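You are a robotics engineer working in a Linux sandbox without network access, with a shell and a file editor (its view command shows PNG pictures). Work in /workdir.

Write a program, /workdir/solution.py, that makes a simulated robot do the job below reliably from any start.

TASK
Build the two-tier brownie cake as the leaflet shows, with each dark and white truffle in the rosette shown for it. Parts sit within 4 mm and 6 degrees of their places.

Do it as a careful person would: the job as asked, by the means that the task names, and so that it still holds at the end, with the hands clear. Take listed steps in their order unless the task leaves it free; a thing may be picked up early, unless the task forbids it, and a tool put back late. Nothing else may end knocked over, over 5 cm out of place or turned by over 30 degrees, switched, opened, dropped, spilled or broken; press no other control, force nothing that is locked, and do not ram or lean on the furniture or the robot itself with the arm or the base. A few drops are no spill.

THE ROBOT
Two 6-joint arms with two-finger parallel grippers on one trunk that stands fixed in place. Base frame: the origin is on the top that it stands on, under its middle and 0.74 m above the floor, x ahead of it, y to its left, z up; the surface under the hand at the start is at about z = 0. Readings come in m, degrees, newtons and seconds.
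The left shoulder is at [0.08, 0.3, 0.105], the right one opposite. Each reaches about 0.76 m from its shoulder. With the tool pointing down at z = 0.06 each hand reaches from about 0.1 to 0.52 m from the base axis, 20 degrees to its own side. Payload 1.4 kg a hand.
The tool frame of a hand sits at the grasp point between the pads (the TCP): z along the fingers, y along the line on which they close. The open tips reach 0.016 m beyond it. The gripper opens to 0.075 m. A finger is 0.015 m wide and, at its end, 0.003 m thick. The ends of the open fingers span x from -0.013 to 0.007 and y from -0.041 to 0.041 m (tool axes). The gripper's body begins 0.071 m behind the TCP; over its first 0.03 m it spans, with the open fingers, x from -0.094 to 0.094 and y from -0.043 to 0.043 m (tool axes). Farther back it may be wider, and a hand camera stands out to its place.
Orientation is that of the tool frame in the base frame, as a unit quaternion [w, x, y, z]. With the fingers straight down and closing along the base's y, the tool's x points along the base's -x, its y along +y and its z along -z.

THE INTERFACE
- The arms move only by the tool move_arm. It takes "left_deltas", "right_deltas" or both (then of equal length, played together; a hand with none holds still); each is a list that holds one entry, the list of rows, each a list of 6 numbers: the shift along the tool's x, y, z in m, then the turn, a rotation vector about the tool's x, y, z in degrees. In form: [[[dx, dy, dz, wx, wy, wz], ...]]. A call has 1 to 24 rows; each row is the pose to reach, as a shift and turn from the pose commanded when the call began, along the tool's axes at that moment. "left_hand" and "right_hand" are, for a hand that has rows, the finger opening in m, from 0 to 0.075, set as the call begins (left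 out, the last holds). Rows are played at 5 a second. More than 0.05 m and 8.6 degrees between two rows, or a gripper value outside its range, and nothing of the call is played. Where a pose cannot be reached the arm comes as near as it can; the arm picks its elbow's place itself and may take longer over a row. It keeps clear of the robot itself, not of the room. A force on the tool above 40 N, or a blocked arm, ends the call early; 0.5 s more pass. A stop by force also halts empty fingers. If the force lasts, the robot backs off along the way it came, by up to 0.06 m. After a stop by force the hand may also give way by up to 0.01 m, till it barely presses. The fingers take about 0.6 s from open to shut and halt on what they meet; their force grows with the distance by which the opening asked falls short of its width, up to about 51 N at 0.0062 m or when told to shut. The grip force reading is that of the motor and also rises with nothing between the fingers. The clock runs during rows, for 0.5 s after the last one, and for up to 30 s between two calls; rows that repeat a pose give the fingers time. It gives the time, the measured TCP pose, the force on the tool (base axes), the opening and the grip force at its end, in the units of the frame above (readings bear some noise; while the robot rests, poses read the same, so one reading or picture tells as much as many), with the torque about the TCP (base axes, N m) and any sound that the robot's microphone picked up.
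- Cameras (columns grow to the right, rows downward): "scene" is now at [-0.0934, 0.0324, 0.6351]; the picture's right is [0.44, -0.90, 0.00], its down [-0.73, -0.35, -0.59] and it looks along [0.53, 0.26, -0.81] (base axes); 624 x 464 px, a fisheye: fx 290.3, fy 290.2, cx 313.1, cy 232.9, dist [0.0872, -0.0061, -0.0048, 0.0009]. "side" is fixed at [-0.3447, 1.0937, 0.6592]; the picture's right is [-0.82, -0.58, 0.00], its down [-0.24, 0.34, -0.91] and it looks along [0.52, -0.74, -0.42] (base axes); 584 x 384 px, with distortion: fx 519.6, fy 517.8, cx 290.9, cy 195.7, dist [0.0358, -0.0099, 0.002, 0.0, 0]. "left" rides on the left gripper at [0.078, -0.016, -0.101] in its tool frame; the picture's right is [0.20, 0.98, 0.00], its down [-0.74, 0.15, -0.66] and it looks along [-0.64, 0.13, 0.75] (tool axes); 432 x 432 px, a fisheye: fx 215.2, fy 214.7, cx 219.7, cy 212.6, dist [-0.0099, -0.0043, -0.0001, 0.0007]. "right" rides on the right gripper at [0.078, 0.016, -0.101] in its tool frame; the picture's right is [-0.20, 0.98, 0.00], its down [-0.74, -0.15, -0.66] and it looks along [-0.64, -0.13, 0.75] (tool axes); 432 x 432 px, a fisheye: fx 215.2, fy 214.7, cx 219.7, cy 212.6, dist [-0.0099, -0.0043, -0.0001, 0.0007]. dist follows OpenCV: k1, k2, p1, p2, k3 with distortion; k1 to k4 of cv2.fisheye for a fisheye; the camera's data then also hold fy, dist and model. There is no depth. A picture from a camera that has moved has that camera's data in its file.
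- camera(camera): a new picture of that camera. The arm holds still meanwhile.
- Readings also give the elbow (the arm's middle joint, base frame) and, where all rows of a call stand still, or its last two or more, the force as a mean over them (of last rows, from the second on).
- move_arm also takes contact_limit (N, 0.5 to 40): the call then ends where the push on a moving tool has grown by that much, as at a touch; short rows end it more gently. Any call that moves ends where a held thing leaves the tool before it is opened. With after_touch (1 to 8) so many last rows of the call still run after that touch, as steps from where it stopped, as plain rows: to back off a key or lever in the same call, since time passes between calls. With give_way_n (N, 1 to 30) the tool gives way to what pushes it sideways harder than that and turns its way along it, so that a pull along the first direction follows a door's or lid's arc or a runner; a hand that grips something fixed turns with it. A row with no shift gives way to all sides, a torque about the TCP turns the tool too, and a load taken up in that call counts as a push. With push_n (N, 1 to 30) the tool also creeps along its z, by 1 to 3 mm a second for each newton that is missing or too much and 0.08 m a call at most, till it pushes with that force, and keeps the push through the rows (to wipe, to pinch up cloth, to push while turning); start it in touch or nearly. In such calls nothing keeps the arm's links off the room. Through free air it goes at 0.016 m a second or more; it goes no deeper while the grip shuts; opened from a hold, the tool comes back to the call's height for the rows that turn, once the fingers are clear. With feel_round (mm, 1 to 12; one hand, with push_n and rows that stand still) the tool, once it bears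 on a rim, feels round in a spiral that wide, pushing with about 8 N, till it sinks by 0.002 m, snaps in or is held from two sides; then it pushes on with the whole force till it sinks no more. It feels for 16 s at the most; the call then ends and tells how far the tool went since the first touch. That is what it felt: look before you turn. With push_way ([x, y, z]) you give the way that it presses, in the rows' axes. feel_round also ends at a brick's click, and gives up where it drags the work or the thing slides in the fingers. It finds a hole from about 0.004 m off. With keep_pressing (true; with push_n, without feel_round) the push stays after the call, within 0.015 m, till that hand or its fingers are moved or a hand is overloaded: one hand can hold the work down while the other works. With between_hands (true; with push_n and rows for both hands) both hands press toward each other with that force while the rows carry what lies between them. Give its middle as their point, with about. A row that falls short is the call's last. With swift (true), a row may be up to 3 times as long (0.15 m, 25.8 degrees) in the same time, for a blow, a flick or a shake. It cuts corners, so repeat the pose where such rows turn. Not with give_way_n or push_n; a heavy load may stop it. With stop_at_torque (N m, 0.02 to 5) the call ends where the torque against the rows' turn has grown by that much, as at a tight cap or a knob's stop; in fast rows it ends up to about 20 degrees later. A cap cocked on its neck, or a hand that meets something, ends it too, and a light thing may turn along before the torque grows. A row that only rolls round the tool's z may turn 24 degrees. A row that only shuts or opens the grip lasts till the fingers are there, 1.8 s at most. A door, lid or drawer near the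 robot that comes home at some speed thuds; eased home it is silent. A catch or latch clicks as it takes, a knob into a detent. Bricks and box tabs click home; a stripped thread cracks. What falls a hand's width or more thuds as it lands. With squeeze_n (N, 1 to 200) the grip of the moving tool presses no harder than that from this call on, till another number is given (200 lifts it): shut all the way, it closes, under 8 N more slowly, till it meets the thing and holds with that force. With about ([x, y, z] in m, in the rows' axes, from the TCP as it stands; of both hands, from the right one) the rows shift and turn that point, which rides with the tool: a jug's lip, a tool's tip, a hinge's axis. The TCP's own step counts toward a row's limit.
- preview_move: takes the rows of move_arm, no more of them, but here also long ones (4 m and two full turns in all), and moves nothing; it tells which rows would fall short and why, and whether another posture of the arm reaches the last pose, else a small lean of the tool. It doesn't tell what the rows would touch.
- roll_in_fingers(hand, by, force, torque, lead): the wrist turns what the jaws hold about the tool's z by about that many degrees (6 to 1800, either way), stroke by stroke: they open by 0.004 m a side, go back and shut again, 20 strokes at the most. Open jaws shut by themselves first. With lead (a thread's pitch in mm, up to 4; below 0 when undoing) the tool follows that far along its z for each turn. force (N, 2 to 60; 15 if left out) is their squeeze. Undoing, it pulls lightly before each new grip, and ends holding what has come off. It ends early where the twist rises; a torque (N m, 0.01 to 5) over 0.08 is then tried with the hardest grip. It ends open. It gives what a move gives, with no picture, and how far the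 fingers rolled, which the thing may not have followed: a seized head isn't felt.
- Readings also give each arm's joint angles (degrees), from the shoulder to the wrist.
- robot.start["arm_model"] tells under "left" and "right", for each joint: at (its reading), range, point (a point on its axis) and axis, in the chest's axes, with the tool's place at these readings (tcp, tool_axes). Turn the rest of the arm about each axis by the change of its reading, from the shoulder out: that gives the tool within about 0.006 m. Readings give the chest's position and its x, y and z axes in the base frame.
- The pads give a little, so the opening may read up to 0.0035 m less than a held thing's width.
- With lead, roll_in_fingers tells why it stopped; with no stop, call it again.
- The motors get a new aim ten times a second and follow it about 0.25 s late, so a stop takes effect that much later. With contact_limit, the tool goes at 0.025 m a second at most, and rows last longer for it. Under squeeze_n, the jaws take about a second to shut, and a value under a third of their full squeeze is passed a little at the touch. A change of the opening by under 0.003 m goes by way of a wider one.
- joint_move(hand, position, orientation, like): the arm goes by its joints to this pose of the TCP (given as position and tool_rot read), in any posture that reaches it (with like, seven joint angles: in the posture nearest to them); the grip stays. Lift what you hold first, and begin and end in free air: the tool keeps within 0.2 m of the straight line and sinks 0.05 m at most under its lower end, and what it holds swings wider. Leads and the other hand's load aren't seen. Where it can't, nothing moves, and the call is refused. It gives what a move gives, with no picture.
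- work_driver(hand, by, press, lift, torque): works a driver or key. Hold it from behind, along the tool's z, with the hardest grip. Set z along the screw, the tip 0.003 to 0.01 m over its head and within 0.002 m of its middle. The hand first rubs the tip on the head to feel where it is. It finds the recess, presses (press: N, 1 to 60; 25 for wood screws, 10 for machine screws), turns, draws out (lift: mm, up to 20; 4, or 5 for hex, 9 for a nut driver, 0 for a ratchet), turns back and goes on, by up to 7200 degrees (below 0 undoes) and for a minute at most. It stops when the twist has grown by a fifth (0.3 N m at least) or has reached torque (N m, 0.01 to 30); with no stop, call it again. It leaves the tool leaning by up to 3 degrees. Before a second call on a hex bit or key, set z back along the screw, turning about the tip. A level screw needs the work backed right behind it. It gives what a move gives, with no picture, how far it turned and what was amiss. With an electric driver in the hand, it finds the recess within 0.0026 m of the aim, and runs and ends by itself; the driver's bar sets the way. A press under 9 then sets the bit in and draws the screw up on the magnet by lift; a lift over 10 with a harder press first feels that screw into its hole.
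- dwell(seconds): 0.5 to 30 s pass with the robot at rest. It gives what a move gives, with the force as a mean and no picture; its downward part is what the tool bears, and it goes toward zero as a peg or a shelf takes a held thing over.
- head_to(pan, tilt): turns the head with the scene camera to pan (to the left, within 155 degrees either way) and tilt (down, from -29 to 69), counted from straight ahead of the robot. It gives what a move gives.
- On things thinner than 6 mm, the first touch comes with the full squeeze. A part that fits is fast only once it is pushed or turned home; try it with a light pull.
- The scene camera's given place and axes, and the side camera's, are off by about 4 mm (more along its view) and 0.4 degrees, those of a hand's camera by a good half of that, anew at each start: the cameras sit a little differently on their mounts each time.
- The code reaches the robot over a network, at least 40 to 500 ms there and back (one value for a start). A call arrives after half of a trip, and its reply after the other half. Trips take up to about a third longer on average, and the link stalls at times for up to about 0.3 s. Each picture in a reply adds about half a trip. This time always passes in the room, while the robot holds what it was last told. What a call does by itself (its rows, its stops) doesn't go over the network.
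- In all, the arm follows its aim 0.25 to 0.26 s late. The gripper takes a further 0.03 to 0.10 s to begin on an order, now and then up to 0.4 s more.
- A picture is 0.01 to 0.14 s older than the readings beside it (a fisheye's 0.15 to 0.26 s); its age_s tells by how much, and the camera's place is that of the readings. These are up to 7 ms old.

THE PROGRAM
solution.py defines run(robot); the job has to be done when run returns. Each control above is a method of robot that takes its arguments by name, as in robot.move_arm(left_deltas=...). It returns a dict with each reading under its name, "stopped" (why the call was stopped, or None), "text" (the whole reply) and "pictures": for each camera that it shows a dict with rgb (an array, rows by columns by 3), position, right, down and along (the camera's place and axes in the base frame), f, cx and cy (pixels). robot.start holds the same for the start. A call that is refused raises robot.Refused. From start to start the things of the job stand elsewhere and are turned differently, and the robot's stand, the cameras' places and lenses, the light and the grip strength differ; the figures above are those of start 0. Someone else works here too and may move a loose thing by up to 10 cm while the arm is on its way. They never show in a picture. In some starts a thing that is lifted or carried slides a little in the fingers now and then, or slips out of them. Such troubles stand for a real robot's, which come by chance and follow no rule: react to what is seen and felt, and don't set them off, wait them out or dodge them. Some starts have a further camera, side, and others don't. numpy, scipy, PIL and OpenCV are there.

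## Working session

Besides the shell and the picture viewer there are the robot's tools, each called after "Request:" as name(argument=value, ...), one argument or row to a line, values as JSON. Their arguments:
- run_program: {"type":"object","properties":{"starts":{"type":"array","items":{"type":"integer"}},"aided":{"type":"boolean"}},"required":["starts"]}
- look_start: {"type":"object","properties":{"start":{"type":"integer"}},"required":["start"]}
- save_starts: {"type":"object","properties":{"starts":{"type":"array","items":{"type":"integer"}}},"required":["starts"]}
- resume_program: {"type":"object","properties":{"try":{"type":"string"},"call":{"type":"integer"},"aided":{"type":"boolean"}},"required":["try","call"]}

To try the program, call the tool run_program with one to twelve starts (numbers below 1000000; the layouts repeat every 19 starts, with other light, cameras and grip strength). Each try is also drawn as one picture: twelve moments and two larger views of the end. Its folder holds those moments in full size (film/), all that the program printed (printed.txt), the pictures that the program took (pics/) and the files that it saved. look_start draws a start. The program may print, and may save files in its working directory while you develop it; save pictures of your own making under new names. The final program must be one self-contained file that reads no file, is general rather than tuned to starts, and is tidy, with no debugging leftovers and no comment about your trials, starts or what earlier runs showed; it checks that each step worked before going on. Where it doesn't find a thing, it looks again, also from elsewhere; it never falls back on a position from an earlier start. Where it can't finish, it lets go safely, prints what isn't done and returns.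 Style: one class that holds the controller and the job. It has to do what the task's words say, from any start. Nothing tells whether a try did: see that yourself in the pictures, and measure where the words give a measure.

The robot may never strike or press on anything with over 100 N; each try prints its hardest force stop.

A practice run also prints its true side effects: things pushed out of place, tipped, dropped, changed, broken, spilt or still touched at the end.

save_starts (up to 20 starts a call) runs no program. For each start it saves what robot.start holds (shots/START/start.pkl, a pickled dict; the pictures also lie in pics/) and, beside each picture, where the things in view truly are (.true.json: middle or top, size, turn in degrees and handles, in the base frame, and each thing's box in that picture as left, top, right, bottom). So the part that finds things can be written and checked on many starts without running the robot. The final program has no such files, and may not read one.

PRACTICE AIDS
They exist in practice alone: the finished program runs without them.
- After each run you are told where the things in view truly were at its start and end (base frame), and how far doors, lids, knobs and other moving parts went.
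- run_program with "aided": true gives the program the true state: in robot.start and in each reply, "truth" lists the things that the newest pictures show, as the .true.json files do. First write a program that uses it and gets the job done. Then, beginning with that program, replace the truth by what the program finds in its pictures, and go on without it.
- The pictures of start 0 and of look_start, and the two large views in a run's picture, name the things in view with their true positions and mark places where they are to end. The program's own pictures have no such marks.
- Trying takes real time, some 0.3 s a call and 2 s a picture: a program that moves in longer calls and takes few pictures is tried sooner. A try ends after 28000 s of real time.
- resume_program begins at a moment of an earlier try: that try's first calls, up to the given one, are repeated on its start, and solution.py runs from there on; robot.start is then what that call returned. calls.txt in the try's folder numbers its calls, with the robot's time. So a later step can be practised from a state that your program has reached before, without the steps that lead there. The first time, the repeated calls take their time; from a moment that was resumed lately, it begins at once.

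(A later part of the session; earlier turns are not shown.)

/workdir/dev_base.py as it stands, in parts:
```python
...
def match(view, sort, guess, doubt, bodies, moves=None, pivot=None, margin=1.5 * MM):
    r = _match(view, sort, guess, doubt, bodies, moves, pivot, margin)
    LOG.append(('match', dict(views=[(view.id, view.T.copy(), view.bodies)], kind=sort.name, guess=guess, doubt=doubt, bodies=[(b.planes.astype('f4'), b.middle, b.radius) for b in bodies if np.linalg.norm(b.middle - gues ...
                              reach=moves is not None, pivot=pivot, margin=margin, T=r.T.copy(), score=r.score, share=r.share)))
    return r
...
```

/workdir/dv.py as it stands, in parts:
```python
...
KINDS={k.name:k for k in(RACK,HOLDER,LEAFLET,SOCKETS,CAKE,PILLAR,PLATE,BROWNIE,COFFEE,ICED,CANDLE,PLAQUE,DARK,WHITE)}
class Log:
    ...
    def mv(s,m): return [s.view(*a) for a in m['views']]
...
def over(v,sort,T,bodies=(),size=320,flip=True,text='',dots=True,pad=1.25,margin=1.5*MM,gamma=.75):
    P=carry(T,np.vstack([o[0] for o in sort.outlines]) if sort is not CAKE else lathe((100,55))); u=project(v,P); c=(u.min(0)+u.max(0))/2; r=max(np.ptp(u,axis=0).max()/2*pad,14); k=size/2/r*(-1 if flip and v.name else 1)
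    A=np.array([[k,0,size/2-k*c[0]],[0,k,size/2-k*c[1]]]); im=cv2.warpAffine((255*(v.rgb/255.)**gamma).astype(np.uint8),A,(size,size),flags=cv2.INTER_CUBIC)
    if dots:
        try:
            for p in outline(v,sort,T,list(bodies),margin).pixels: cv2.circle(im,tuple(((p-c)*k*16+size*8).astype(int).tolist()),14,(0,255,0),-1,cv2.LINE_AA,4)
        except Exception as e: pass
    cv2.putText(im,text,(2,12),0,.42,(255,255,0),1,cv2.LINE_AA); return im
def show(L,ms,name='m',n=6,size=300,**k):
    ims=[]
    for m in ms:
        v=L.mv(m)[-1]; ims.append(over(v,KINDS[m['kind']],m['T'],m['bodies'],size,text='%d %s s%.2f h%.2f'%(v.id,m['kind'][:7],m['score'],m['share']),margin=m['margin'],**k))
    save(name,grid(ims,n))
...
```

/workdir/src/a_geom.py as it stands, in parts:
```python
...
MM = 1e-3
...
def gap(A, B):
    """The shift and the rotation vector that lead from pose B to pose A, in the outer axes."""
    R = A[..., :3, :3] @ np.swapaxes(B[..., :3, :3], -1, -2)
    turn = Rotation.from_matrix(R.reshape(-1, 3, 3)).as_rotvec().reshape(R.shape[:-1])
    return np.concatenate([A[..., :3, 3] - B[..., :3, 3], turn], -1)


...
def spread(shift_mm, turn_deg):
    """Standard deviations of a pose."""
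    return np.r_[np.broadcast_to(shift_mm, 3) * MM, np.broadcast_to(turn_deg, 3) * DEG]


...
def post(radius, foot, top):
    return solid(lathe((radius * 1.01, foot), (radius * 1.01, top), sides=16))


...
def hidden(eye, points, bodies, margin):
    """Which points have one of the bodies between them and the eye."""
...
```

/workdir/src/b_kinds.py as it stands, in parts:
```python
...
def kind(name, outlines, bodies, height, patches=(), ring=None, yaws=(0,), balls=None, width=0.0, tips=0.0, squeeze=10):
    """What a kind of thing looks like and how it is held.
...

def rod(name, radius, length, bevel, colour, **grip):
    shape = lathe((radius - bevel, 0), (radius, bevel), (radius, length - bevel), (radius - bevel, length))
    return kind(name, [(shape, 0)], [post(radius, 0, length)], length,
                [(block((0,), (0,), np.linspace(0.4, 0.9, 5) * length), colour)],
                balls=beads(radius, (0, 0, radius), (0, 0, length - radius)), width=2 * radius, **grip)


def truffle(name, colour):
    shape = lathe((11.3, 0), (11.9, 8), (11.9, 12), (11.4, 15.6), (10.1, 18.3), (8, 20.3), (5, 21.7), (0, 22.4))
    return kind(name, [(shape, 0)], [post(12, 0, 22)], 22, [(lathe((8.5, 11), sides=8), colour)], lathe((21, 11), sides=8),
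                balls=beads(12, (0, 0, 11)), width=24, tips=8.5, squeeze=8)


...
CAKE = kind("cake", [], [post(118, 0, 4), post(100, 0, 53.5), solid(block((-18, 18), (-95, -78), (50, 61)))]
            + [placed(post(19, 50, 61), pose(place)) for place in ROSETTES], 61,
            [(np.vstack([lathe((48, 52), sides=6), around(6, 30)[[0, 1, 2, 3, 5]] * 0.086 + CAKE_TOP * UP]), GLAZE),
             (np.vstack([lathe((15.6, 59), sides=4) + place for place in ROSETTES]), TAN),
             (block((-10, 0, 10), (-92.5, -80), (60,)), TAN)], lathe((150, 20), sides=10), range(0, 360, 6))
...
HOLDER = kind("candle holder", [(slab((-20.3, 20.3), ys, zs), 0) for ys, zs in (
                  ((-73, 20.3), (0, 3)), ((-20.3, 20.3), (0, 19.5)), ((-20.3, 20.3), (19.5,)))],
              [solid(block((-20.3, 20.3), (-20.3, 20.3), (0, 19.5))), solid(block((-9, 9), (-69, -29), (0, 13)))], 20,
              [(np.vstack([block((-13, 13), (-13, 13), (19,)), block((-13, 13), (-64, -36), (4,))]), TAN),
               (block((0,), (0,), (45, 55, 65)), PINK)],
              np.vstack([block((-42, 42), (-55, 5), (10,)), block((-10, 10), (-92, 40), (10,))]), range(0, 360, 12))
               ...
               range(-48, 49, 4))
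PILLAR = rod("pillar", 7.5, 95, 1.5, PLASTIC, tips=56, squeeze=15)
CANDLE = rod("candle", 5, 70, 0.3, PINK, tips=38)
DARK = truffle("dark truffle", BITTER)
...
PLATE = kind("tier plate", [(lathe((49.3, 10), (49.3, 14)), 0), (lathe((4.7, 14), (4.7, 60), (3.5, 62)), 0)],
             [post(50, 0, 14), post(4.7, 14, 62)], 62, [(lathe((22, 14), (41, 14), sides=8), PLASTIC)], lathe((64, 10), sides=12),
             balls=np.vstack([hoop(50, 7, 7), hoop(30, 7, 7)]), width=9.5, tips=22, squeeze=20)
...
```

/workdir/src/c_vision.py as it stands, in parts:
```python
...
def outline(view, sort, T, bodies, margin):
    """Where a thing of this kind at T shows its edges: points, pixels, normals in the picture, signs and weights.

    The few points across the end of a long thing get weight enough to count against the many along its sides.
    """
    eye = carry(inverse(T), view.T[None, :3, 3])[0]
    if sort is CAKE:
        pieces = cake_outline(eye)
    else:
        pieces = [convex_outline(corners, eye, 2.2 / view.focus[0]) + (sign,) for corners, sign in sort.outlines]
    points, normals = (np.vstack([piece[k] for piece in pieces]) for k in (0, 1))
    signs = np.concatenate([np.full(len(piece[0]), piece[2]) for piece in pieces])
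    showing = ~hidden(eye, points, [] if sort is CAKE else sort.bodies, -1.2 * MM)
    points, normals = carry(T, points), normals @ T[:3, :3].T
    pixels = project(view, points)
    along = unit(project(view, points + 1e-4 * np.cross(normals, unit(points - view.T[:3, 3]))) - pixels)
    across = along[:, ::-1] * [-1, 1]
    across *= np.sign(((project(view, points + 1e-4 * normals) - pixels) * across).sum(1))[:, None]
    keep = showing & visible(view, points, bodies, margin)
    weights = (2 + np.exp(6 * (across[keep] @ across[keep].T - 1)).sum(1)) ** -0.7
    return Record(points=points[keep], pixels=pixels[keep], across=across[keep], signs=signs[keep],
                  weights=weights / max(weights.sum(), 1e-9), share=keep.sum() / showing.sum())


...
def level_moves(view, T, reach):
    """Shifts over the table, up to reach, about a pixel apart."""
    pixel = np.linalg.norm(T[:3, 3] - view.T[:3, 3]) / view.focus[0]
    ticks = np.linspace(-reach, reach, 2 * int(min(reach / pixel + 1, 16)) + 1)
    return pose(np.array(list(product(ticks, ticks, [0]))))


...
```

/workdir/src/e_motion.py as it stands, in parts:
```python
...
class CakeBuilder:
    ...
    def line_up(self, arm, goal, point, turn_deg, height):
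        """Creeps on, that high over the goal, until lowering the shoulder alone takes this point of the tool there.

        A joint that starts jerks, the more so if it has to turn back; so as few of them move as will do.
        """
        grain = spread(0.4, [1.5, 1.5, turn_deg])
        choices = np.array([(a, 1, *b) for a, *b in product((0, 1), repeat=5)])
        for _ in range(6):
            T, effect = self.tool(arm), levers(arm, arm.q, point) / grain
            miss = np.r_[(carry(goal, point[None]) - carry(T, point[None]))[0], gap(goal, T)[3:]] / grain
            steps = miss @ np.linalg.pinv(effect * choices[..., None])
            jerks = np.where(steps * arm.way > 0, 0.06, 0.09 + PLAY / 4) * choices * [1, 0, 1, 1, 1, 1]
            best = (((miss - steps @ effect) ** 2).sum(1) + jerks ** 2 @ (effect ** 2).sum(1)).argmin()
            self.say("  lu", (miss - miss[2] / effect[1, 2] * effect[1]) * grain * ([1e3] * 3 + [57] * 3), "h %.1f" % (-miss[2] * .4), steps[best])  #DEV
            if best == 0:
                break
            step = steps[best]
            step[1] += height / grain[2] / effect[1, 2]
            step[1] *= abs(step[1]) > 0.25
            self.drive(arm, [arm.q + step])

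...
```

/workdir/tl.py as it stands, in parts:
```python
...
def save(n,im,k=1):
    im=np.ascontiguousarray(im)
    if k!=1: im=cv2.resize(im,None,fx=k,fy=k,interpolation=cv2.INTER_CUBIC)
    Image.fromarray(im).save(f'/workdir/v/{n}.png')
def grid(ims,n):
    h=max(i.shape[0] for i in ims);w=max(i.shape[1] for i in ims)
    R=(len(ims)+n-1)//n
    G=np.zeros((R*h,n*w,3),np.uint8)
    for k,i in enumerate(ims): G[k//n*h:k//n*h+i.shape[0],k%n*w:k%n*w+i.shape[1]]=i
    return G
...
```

```bash
cd /workdir && cat > sd <<'E'
#!/bin/bash
# sd run start maxlevel [from to]
f=$(ls -d /workdir/runs/$(printf %03d $1)_start$2)/said.txt
awk -v L=${3:-1} -v A=${4:-0} -v B=${5:-99999} '{ if (match($0,/^[0-9]\[[0-9]+/)) {l=substr($0,1,1); n=substr($0,3,RLENGTH-2)+0; s=substr($0,2)} else s=$0; if (l<=L && n>=A && n<=B) print s}' $f | sed -E 's/ +/ /g; s/\[ /[/g; s/ \]/]/g; s/\. / /g; s/\.\]/]/g; s/ [0-9]+s\]/]/' | cut -c1-${W:-170}
E
chmod +x sd; ./sd 15 39 3 0 150; ./sd 15 39 1 151
```

```text
[10] found leaflet [602.9 151.3 -0.5] m0.57 s0.63 h1.00
[10] found cake [327.5 137.4 0.8] m0.97 s0.98 h1.00
[10] found candle holder [388.5 -192.7 -0] m0.99 s0.82 h1.00
[10] found tier plate [278.4 357.8 -0.1] m0.81 s0.95 h0.80
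[10] found coffee sponge layer [506.3 90.6 -0.1] m1.00 s1.00 h1.00
[10] found iced top layer [231.1 -309.2 -0] m1.00 s0.90 h1.00
[10] found white truffle [177.5 -64 0] m1.00 s0.90 h1.00
[10] found dark truffle [467.9 -315.6 0] m0.99 s1.00 h1.00
[10] found white truffle [128.6 40.4 0] m1.00 s0.79 h1.00
[10] found dark truffle [349.1 -85.8 0] m0.99 s1.00 h1.00
[10] found white truffle [493.8 386.5 -0.1] m0.69 s0.76 h1.00
[10] found dark truffle [136.7 -168.4 -0] m0.99 s1.00 h1.00
[13] GONE tier plate [277.7 357.2 0]
[13] found pillar rack [468.4 418.1 -0.1] m0.96 s0.94 h0.91
[51] found tier plate [274.2 358 -0.1] m0.82 s0.94 h0.86
[52] found brownie layer [272.5 476.1 -0.4] m0.92 s0.97 h0.91
[52] === pillar left pitch 24.0 cost 2.1
[55] see pillar [-0 -0 -0.1 -0.1 -0.1 0.1] s0.99 h0.64 chi 1
[57] see pillar [0.1 0.2 0 -0.1 -0.1 0] s0.99 h0.69 chi 1
[59] at grasp [-0.6 -0.2 -0.5 0.1 0.2 0.1]
[61] load [-1.6 -1.5 -0.8 -0.9 -0.5 -0] s0.92 h0.35 w14.5 TRUE [-4 -1 2] tilt 1 yaw -90.0
[66] load [0 0.5 2.7 0.4 0.1 0] s0.93 h0.58 w14.1 TRUE [-3 -2 -1] tilt 1 yaw -177.0
[66] see cake [-0.1 -0 -0.3 -0 0 -0] s0.90 h0.81 chi 1
[68] load [-0.1 0 0 0.1 0.1 -0] s0.97 h0.57 w14.0 TRUE [-4 -1 -2] tilt 1 yaw -177.0
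[68] see cake [0.1 -0.1 0 -0.1 -0 0] s0.87 h0.81 chi 1
[68] lu [0.2 -0.9 0 -0.1 0 -0] h 7.2 [-0 1.3 0 -0.1 0 0.6]
[69] lu [-0.8 0.2 0 0.1 0.1 -0.4] h 8.1 [0 1.3 0.2 0 0 0.2]
[70] lu [-0.3 -0.1 0 0.2 0.2 -0.4] h 6.5 [-0 1.2 0 0 0 0.2]
[71] lu [-0 0.4 0 0.4 0.1 -0.8] h 6.5 [0 1.2 0 0 0 -0.3]
[72] lu [0.1 0.3 0 0.4 0.1 -0.8] h 6.5 [0 1.2 0 0 0 -0.3]
[73] lu [-0.1 -0.3 0 0.2 0.2 -0.3] h 6.3 [0 1.2 0 0 0 0.3]
[75] sunk [0.5 -0.5 28.7]
[76] down [0.7 -0.6 22.7]
[77] down [0.5 -0.9 16.7]
[78] down [0.6 -0.8 9.2]
[79] down [1.1 -0.5 3.2]
[80] down [2.1 -1.2 1.1]
[81] down [2.7 -1.6 0.7]
[81] seat [2.7 -1.6 0.7]
[87] see cake [0.1 -0.2 -0 0 -0 -0] s0.87 h0.78 chi 0
[87] CHECK pillar [0 -0 -0.1 0.4 1.2 -0.1] s0.97 h0.60 TRUE [-2 -2 0] tilt 0 yaw -177.0
[87] === pillar left pitch 24.0 cost 1.9
[90] see pillar [-0.2 -0.4 -0.3 -0.1 -0.1 -0] s0.94 h0.74 chi 1
[92] see pillar [-0 -0.2 -0.2 -0.1 -0 0.1] s0.95 h0.75 chi 1
[96] at grasp [-0 0.4 0.3 0.2 0 0.1]
[98] load [-0.6 -0.8 -0.2 -0.6 -0.2 -0] s0.78 h0.34 w14.1 TRUE [-4 -3 1] tilt 0 yaw -90.0
[103] load [0.1 0.2 1.9 0.2 -0 -0] s0.94 h0.59 w14.3 TRUE [-4 -2 -1] tilt 1 yaw -178.0
[103] see cake [-0.3 0.1 -0.1 0 0 0.1] s0.91 h0.92 chi 1
[105] load [0 0.1 -0.1 0.2 -0 -0] s0.96 h0.58 w14.3 TRUE [-4 -1 -1] tilt 2 yaw -177.0
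[105] see cake [0.1 -0.1 0.2 0 -0 -0.1] s0.87 h0.89 chi 1
[105] lu [1.9 0.3 0 -0.1 -0.3 -0.4] h 10.4 [-0 2.4 0 -0.3 0 -1]
[106] lu [1.5 -0.8 0 -0.2 0.2 0.4] h 4.1 [0 1 0 -0.3 0 0]
[107] lu [0.5 -0.2 0 -0.1 0.4 0.5] h 7.7 [0 1.7 0 -0.1 0 0]
[108] lu [0.5 -0.2 0 -0.1 0.4 0.5] h 7.7 [0 1.7 0 -0.1 0 0]
[109] lu [0.5 -0.2 0 -0.1 0.4 0.5] h 7.7 [0 1.7 0 -0.1 0 0]
[110] lu [-0.7 0.1 0 0 0.5 0.4] h 7.9 [0 1.6 0.2 0 0 0.3]
[112] sunk [0.8 -0.5 26.8]
[113] down [1.3 -0.4 19.4]
[114] down [1.4 -0.4 12]
[115] down [1.3 -0.3 4.5]
[116] down [1.6 -1.1 0.4]
[117] down [3.4 -2.3 0.2]
[117] seat [3.4 -2.3 0.2]
[123] see cake [0.2 -0.3 -0.2 0 -0 0.1] s0.86 h0.91 chi 2
[123] CHECK pillar [0.2 -0.4 0.2 0.1 0.6 -0.1] s0.97 h0.59 TRUE [-2 -2 0] tilt 0 yaw -178.0
[123] === pillar left pitch 16.0 cost 1.0
[126] see pillar [0.3 -0.9 -0.4 -0 0 0.1] s1.00 h0.85 chi 2
[128] see pillar [0.5 -0.4 0.2 0 0 0.1] s1.00 h0.85 chi 1
[132] at grasp [-1 0 -1.2 -0.3 0.3 0.1]
[134] load [2.1 -0.4 0.6 -0.4 -0.7 0] s1.00 h0.32 w14.6 TRUE [-5 -4 -0] tilt 1 yaw -90.0
[139] load [1.8 0.2 -4.6 0.1 -1.5 0] s0.89 h0.59 w14.2 TRUE [-6 -1 5] tilt 1 yaw -163.0
[139] see cake [0.5 0.3 0.2 0 0 0.1] s0.88 h0.88 chi 2
[141] load [0 -0 -0.1 -0 -0 -0] s0.89 h0.59 w14.2 TRUE [-7 -0 5] tilt 0 yaw -162.0
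[141] see cake [0.4 0.1 0.2 0.1 -0.1 -0] s0.88 h0.87 chi 2
[141] lu [-0.6 -0.3 -0 0.1 -0.1 -0.3] h 12.4 [0 2.4 0 0 0 0.6]
[142] lu [-0.6 0.5 0 0.2 -0.1 -0.9] h 5.8 [0 1 0.2 0 0 0]
[143] lu [-0.6 -0.3 0 0.1 -0.1 -1] h 8.0 [-0 1.6 0 0 0 0.6]
[144] lu [-0.2 0.2 0 0.2 -0.2 -1.9] h 8.2 [0 1.6 0 0 0 0]
[145] sunk [-0.1 0 30.6]
[146] down [0.9 -0.2 30.6]
[147] down [0.8 -0.4 30.6]
[147] BLOCKED [0.8 -0.4 30.6]
[149] load [-0.3 0 0 0 0.2 -0] s0.89 h0.59 w14.2 TRUE [-6 -1 5] tilt 2 yaw -163.0
[149] see cake [0.2 0.1 0.1 0.1 0 0.1] s0.88 h0.86 chi 2
[151] lu [0.7 -0.6 0 -0 -0.2 -0.1] h 10.1 [0 2 0 -0.2 0 0]
[152] lu [0.1 -0.2 0 0 -0.1 -0.1] h 5.0 [-0 1 0 0 0 0]
[155] BLOCKED [1 -0.9 30.5]
[159] lu [-0.3 0.3 0 -0.1 0.4 -0] h 11.5 [-0.5 2.2 0 0 0 2.7]
[160] lu [0.1 0.8 0 0.7 -0 -3] h 6.2 [-0 1.2 0 0 0 -0.7]
[161] lu [-0.4 0.6 0 0.7 0.1 -2.8] h 5.3 [0 0.9 0.1 0 0 -0.3]
[162] lu [0.8 -0.9 0 0.7 0.1 -2.5] h 6.3 [0 1.3 0 -0.2 0 0.2]
[163] lu [-1.7 1.2 0 1.1 0.5 -2.6] h 6.8 [-0 0.9 0.4 0 0 0.1]
[164] lu [0.2 -0.1 0 1.1 0.4 -2.6] h 7.4 [0 1.4 0 0 0 0]
[167] BLOCKED [1.2 -0.5 30.1]
[171] lu [0.1 -0.1 0 0 0 -0] h 10.1 [0 2 0 0 0 0]
[174] BLOCKED [1.3 0.4 30.1]
[178] lu [-0.4 -0.3 -0 -0.1 0 0.3] h 10.2 [-0 2 0 0 0 0.5]
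[179] lu [0.2 0.3 0 0.1 0.1 0] h 7.8 [-0 1.5 0 0 0 -0.3]
[180] lu [0.1 0.3 -0 0.1 0.1 0.4] h 5.7 [-0 1.1 0 0 0 -0.2]
[181] lu [-0.2 -0.2 0 -0 0.3 0.9] h 5.7 [0 1.1 0 0 0 0.3]
[182] lu [-0 0.4 0 0.1 0.2 0.8] h 6.6 [-0 1.3 0 0 0 -0.2]
[183] lu [-0 0.3 0 0.1 0.2 0.8] h 7.3 [0 1.4 0 0 0 -0.2]
[187] BLOCKED [2.6 -3.1 30.4]
[191] lu [-0.1 -1.6 0 -1.1 -1 0.3] h 13.5 [-0 2.7 0 -0.2 0 1.2]
[192] lu [0.6 -0.6 0 -0.7 -1 -1.2] h 5.5 [-0 1.1 0 -0.2 0 0.1]
[193] lu [0.2 -0.2 0 -0.6 -0.9 -1.3] h 7.1 [0 1.4 0 0 0 0]
[196] BLOCKED [2.3 -0.1 32]
[200] lu [0.3 0.2 0 -0 0.2 0.1] h 9.9 [0 2 0 0 0 -0.3]
[201] lu [0.3 0.2 0 -0 0.2 0.5] h 7.2 [0 1.4 0 0 0 -0.3]
[202] lu [0.2 0.2 0 -0 0.3 0.6] h 7.1 [0 1.4 0 0 0 -0.3]
[203] lu [0.2 0.4 0 -0 0.3 0.7] h 6.8 [-0 1.3 0 0 0 -0.4]
[204] lu [0.1 0.3 0 -0.1 0.4 1.4] h 6.6 [-0 1.3 0 0 0 -0.2]
[205] lu [0.1 0.3 -0 -0.1 0.4 1.4] h 6.2 [0 1.2 0 0 0 -0.2]
[209] BLOCKED [2.5 -3.7 28.4]
[213] lu [-1 1.7 0 0.8 1.4 -0.1] h 9.2 [0 1.4 0.4 0 0 -0.6]
[214] lu [0.9 0.8 0 0.9 1.4 0.6] h 6.8 [-0 1.3 0 0 0 -1]
[215] lu [0.3 0.2 0 0.7 1.6 1.6] h 6.8 [0 1.3 0 0 0 -0.3]
[216] lu [0.3 -0.1 0 0.6 1.6 1.8] h 6.5 [0 1.3 0 0 0 -0.1]
[217] lu [0.3 -0.2 0 0.6 1.6 1.8] h 6.4 [0 1.3 0 -0.1 0 0]
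[218] lu [0.5 -0.1 0 0.6 1.6 1.9] h 6.3 [-0 1.3 0 -0.1 0 -0.1]
[223] seat [4.1 -3.8 21.4]
[229] CHECK pillar [1.3 1.7 -0.3 1.8 -1.1 -0.1] s0.61 h0.60 TRUE [34 -27 -5] tilt 90 yaw -124.0
[229] === white truffle left pitch 8.0 cost 3.0
[231] GONE white truffle [126.4 39.7 0]
[231] TROUBLE the white truffle is not where it was
[236] GONE white truffle [500.6 -19.3 0]
[236] === white truffle left pitch 8.0 cost 3.3
[252] lu [1.3 -0.7 0 -0.7 -0.8 0] h 7.8 [-0 1.3 0 -0.3 0 -0.4]
[253] lu [0.1 0.3 0 -0.4 -0.5 0.5] h 7.9 [0 1.3 0 0 0 -0.4]
[254] lu [-0.3 0.8 0 -0.4 -0.4 0.7] h 7.8 [-0 1.2 0.2 0 0 -0.5]
[255] lu [0.2 0.1 0 -0.4 -0.4 1.1] h 7.0 [-0 1.2 0 0 0 -0.3]
[256] lu [0.3 0 0 -0.4 -0.4 1.5] h 6.9 [-0 1.2 0 0 0 -0.3]
[257] lu [0.5 -0.3 0 -0.4 -0.4 1.8] h 6.6 [0 1.1 0 -0.1 0 -0.2]
[260] seat [0.9 -1 0.2]
[266] CHECK white truffle [0.5 -0.3 0.7 0.1 0.1 -0.1] s0.88 h0.27 TRUE [-4 -1 4] tilt 24 yaw 51.0
[266] === dark truffle left pitch 16.0 cost 4.0
[282] lu [1 -0.7 0 -0.4 -0.9 -0.3] h 8.6 [-0 1.4 0 -0.3 0 0.1]
[283] lu [-0.5 0.4 0 -0.1 -0.4 -0.5] h 7.4 [-0 1.1 0.1 0 0 -0.2]
[284] lu [-0.4 0.2 0 -0.2 -0.4 -0.3] h 5.2 [-0 0.8 0 0 0 0]
[286] seat [2.6 -1.5 0.4]
[292] CHECK dark truffle [0 -0.2 -0.5 0.1 -0 -0.1] s0.74 h0.23 TRUE [-3 -1 0] tilt 0 yaw -12.0
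[292] === white truffle left pitch 24.0 cost 5.7
[310] lu [0.8 0.7 0 0.1 0.2 0.3] h 13.4 [0 2.3 0 0 0 -1.3]
[311] lu [-0.5 -0.6 0 -0.2 0.6 1.3] h 6.1 [0 1.1 0 0 0 1]
[312] lu [-0 -0.1 0 0.1 0.3 0.5] h 6.2 [0 1.1 0 0 0 0.1]
[313] lu [0 -0.1 0 0.1 0.3 0.5] h 6.0 [0 1 0 0 0 0.1]
[314] lu [0.1 -0.2 0 0.1 0.3 0.5] h 5.9 [0 1 0 0 0 0.1]
[315] lu [0 -0.2 0 0.1 0.3 0.4] h 5.9 [0 1 0 0 0 0.1]
[318] seat [2.8 -0.9 3.6]
[324] CHECK white truffle [0.9 0.3 0.2 -0.3 0.4 -0] s0.87 h0.23 TRUE [-1 -2 0] tilt 0 yaw 72.0
[324] === dark truffle left pitch 16.0 cost 4.2
[342] lu [0.7 2.1 0 0.1 -0.3 -0.1] h 13.3 [0 3 0 0 0 -2.7]
[343] lu [0.9 0.7 0 -0.3 0.1 2.5] h 3.2 [-0 0.8 0 -0.2 0 -1.2]
[344] lu [0.5 0.3 0 -0.7 0.3 3.6] h 8.8 [-0 2 0 -0.1 0 -0.5]
[345] lu [0.1 0.2 0 -0.7 0.3 3.9] h 5.3 [-0 1.2 0 0 0 -0.2]
[346] lu [-0 -0.1 0 -0.8 0.4 4.3] h 9.0 [0 2.1 0 0 0 0.1]
[347] lu [0 -0.1 0 -0.8 0.4 4.3] h 6.9 [-0 1.6 0 0 0 0.1]
[350] seat [1.1 -0.4 3.1]
[356] CHECK dark truffle [0.1 -0.4 0.1 0.1 0 -0] s0.37 h0.24 TRUE [-2 -3 0] tilt 0 yaw -27.0
[356] TROUBLE no white truffle can be taken to its place
[361] TROUBLE no white truffle can be taken to its place
[364] TROUBLE no white truffle can be taken to its place
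[367] TROUBLE no white truffle can be taken to its place
[370] TROUBLE no white truffle can be taken to its place
[373] TROUBLE no white truffle can be taken to its place
[373] cpu 26
```

```bash
cd /workdir && sed -i 's/steps\[best\])  #DEV/steps[best], level=3)  #DEV/' src/e_motion.py && cat > vm.py <<'E'
from dv2 import *
import sys
# vm.py run start id:kind ...
L=Log(int(sys.argv[1]),int(sys.argv[2])); ims=[]
for a in sys.argv[3:]:
    a=a.split(':'); i=int(a[0]); i=min(L.views,key=lambda j:abs(j-i))
    if len(a)==1: r=L.views[i]['rgb']; r=r[::-1,::-1] if L.views[i]['arm'] else r[40:464,100:524]; im=cv2.resize(r,(312,312),interpolation=cv2.INTER_AREA); cv2.putText(im,str(i),(2,12),0,.42,(255,255,0),1); ims.append(im); continue
    ms=[m for m in L.matches if m['views'][0][0]==i and m['kind'].startswith(a[1])]; ms=ms if len(a)>2 and a[2]=='*' else [ms[int(a[2]) if len(a)>2 and a[2] else -1]]
    for m in ms: ims.append(over(L.mv(m)[0],KINDS[m['kind']],m['T'],m['bodies'],312,text='%d %s s%.2f h%.2f'%(i,m['kind'][:7],m['score'],m['share']),margin=m['margin'],pad=float(a[3]) if len(a)>3 else 1.4,gamma=.85))
save('m',grid(ims,min(6,len(ims))))
E
python vm.py 15 39 61:pil 66:pil 134:pil 139:pil 229 10:white:-1:3 '236:white:*:3' 250:white 266:white 292:dark 324:white 356:dark 361
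```

```text
(no output)
```

View /workdir/v/m.png

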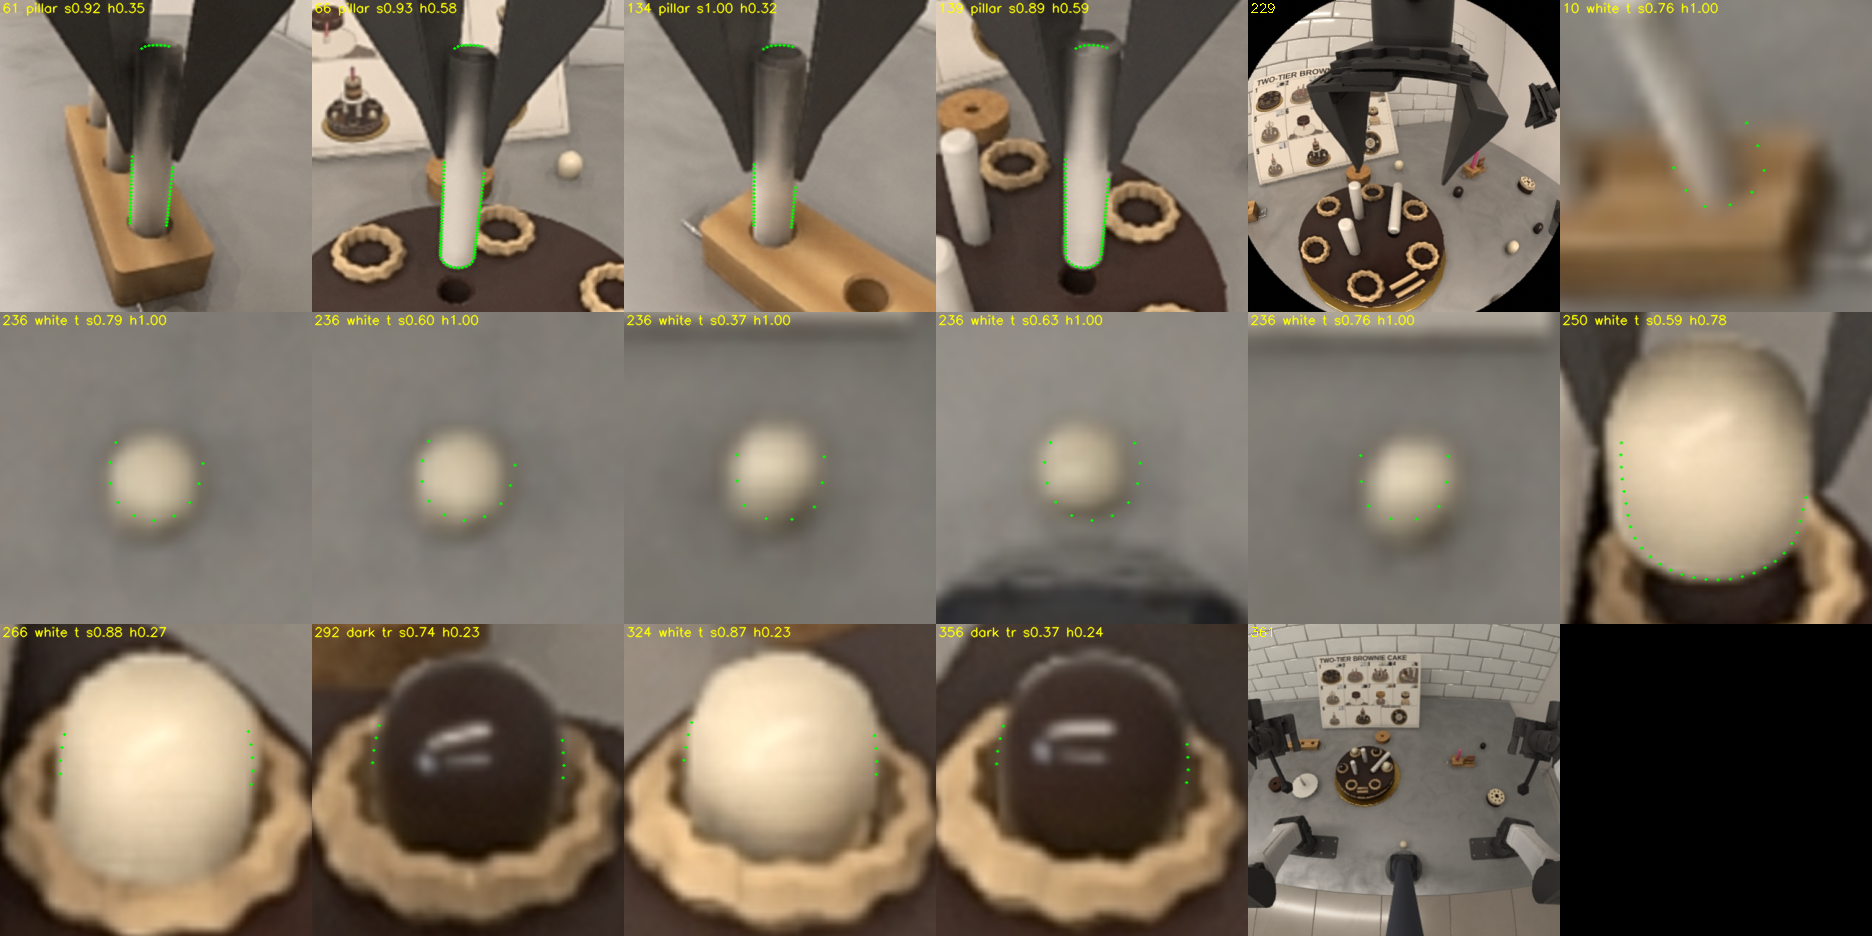

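```bash
cd /workdir && ./sd 15 39 3 211 223 | grep -v " lu"; ./sd 15 39 2 237 266 | grep -v " lu"; python - <<'E'
s=open('src/c_vision.py').read()
s=s.replace("showing = ~hidden(eye, points, [] if sort is CAKE else sort.bodies, -1.2 * MM)","showing = ~hidden(eye, points, sort.bodies if sort is HOLDER or sort is PLATE else [], -1.2 * MM)")
open('src/c_vision.py','w').write(s)
s=open('src/b_kinds.py').read()
s=s.replace("def rod(name, radius, length, bevel, colour, **grip):","def rod(name, radius, length, bevel, colour, sign, **grip):").replace("return kind(name, [(shape, 0)], [post(radius, 0, length)]","return kind(name, [(shape, sign)], [post(radius, 0, length)]")
s=s.replace("PLASTIC, tips=56","PLASTIC, -1, tips=56").replace("PINK, tips=38","PINK, 0, tips=38").replace("tips=8.5","tips=9.5")
open('src/b_kinds.py','w').write(s)
E
cat > t20.py <<'E'
from dv2 import *
L=Log(15,39); ims=[]
def redo(i,k,doubt,mv=.008,n=-1):
    m=[m for m in L.matches if m['views'][0][0]==i and m['kind'].startswith(k)][n]; v=L.mv(m)[0]; K=KINDS[m['kind']]
    f=match(v,K,m['guess'],doubt,m['bodies'],level_moves(v,m['guess'],mv),m['pivot'],m['margin']); print(i,k,gap(f.T,m['guess'])*([1e3]*3+[57]*3),'s%.2f h%.2f'%(f.score,f.share))
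    ims.append(over(v,K,f.T,m['bodies'],312,margin=m['margin'],pad=1.4,text=str(i)))
for i,k in ((266,'white'),(292,'dark'),(324,'white'),(356,'dark'),(87,'pil'),(123,'pil'),(229,'pil')): redo(i,k,spread([2.5,2.5,1.5],8))
for i,k in ((250,'white'),(252,'white'),(280,'dark'),(308,'white'),(340,'dark')): redo(i,k,spread(1.2,1),.003)
save('m',grid(ims,6))
E
python t20.py
```

```text
[211] load [-1.7 0.4 -4.6 0.2 1.2 -0] s0.91 h0.65 w14.1 TRUE [-7 0 11] tilt 9 yaw -162.0
[211] see cake [-0.1 -0.1 0 -0 0 0] s0.88 h0.87 chi 0
[213] load [1.5 0.3 -1.9 0.3 -1 -0] s0.95 h0.66 w14.1 TRUE [-8 1 12] tilt 5 yaw -162.0
[213] see cake [-0.2 0.3 -0.1 0 0 -0] s0.88 h0.88 chi 0
[220] sunk [1.4 -2.3 29.3]
[221] down [-0 -0.8 23.1]
[222] down [2.1 -2.3 22.3]
[223] down [4.1 -3.8 21.4]
[223] seat [4.1 -3.8 21.4]
[239] see white truffle [0 -0.5 0 0 0 0] s0.71 h1.00 chi 0
[241] see white truffle [0.1 -1.4 0.1 0 0 0] s0.62 h1.00 chi 4
[244] at grasp [-0.2 -0 0.6 -0.2 0 -0]
[246] load [0.8 -0.2 -0.1 -0.1 -0.5 -0] s0.75 h0.59 w22.8 TRUE [-7 5 1] tilt 0 yaw 26.0
[250] load [-1 0.3 -7.4 0.2 1.4 0] s0.59 h0.78 w22.8 TRUE [-8 2 9] tilt 1 yaw 52.0
[250] see cake [-0.1 0.2 -0.2 0.2 0 0.1] s0.84 h0.74 chi 6
[252] load [-0.7 0.1 0.6 0 0.9 0] s0.66 h0.70 w22.8 TRUE [-9 2 7] tilt 2 yaw 52.0
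[252] see cake [0.6 0.2 0 0.1 -0 -0] s0.80 h0.63 chi 4
[259] sunk [0.2 -0.3 1.5]
[260] seat [0.9 -1 0.2]
[266] see cake [0.1 -0.3 0 0 0 -0] s0.79 h0.61 chi 2
[266] CHECK white truffle [0.5 -0.3 0.7 0.1 0.1 -0.1] s0.88 h0.27 TRUE [-4 -1 4] tilt 24 yaw 51.0
[266] === dark truffle left pitch 16.0 cost 4.0
266 white [ 2.068 -1.164  1.209  0.709  1.342  0.442] s0.91 h0.50
292 dark [0.665 0.445 0.595 0.487 0.077 2.18 ] s0.76 h0.51
324 white [ 2.494 -0.916  1.145  1.201  1.844 -0.532] s0.92 h0.52
356 dark [ 1.032 -0.593  0.157 -0.411 -0.198  0.429] s0.78 h0.50
87 pil [-0.31   0.114 -0.264  0.522  1.511 -0.675] s0.93 h0.60
123 pil [-0.027 -0.363  0.069  0.119  0.885 -0.267] s0.97 h0.59
229 pil [-0.596 -1.745 -0.045  1.726  6.82   0.046] s0.53 h0.58
250 white [-2.977  3.241 -1.732  0.879  0.736  0.041] s0.95 h0.72
252 white [ 0.629  1.363  0.025  0.473 -0.269  0.102] s0.68 h0.78
280 dark [ 0.047  0.1    0.596  0.121 -0.019  0.026] s0.97 h0.65
308 white [-0.097  0.017  0.659  0.239  0.076 -0.022] s0.89 h0.62
340 dark [-0.126  0.21  -0.076  0.421  0.254  0.014] s0.94 h0.62
```

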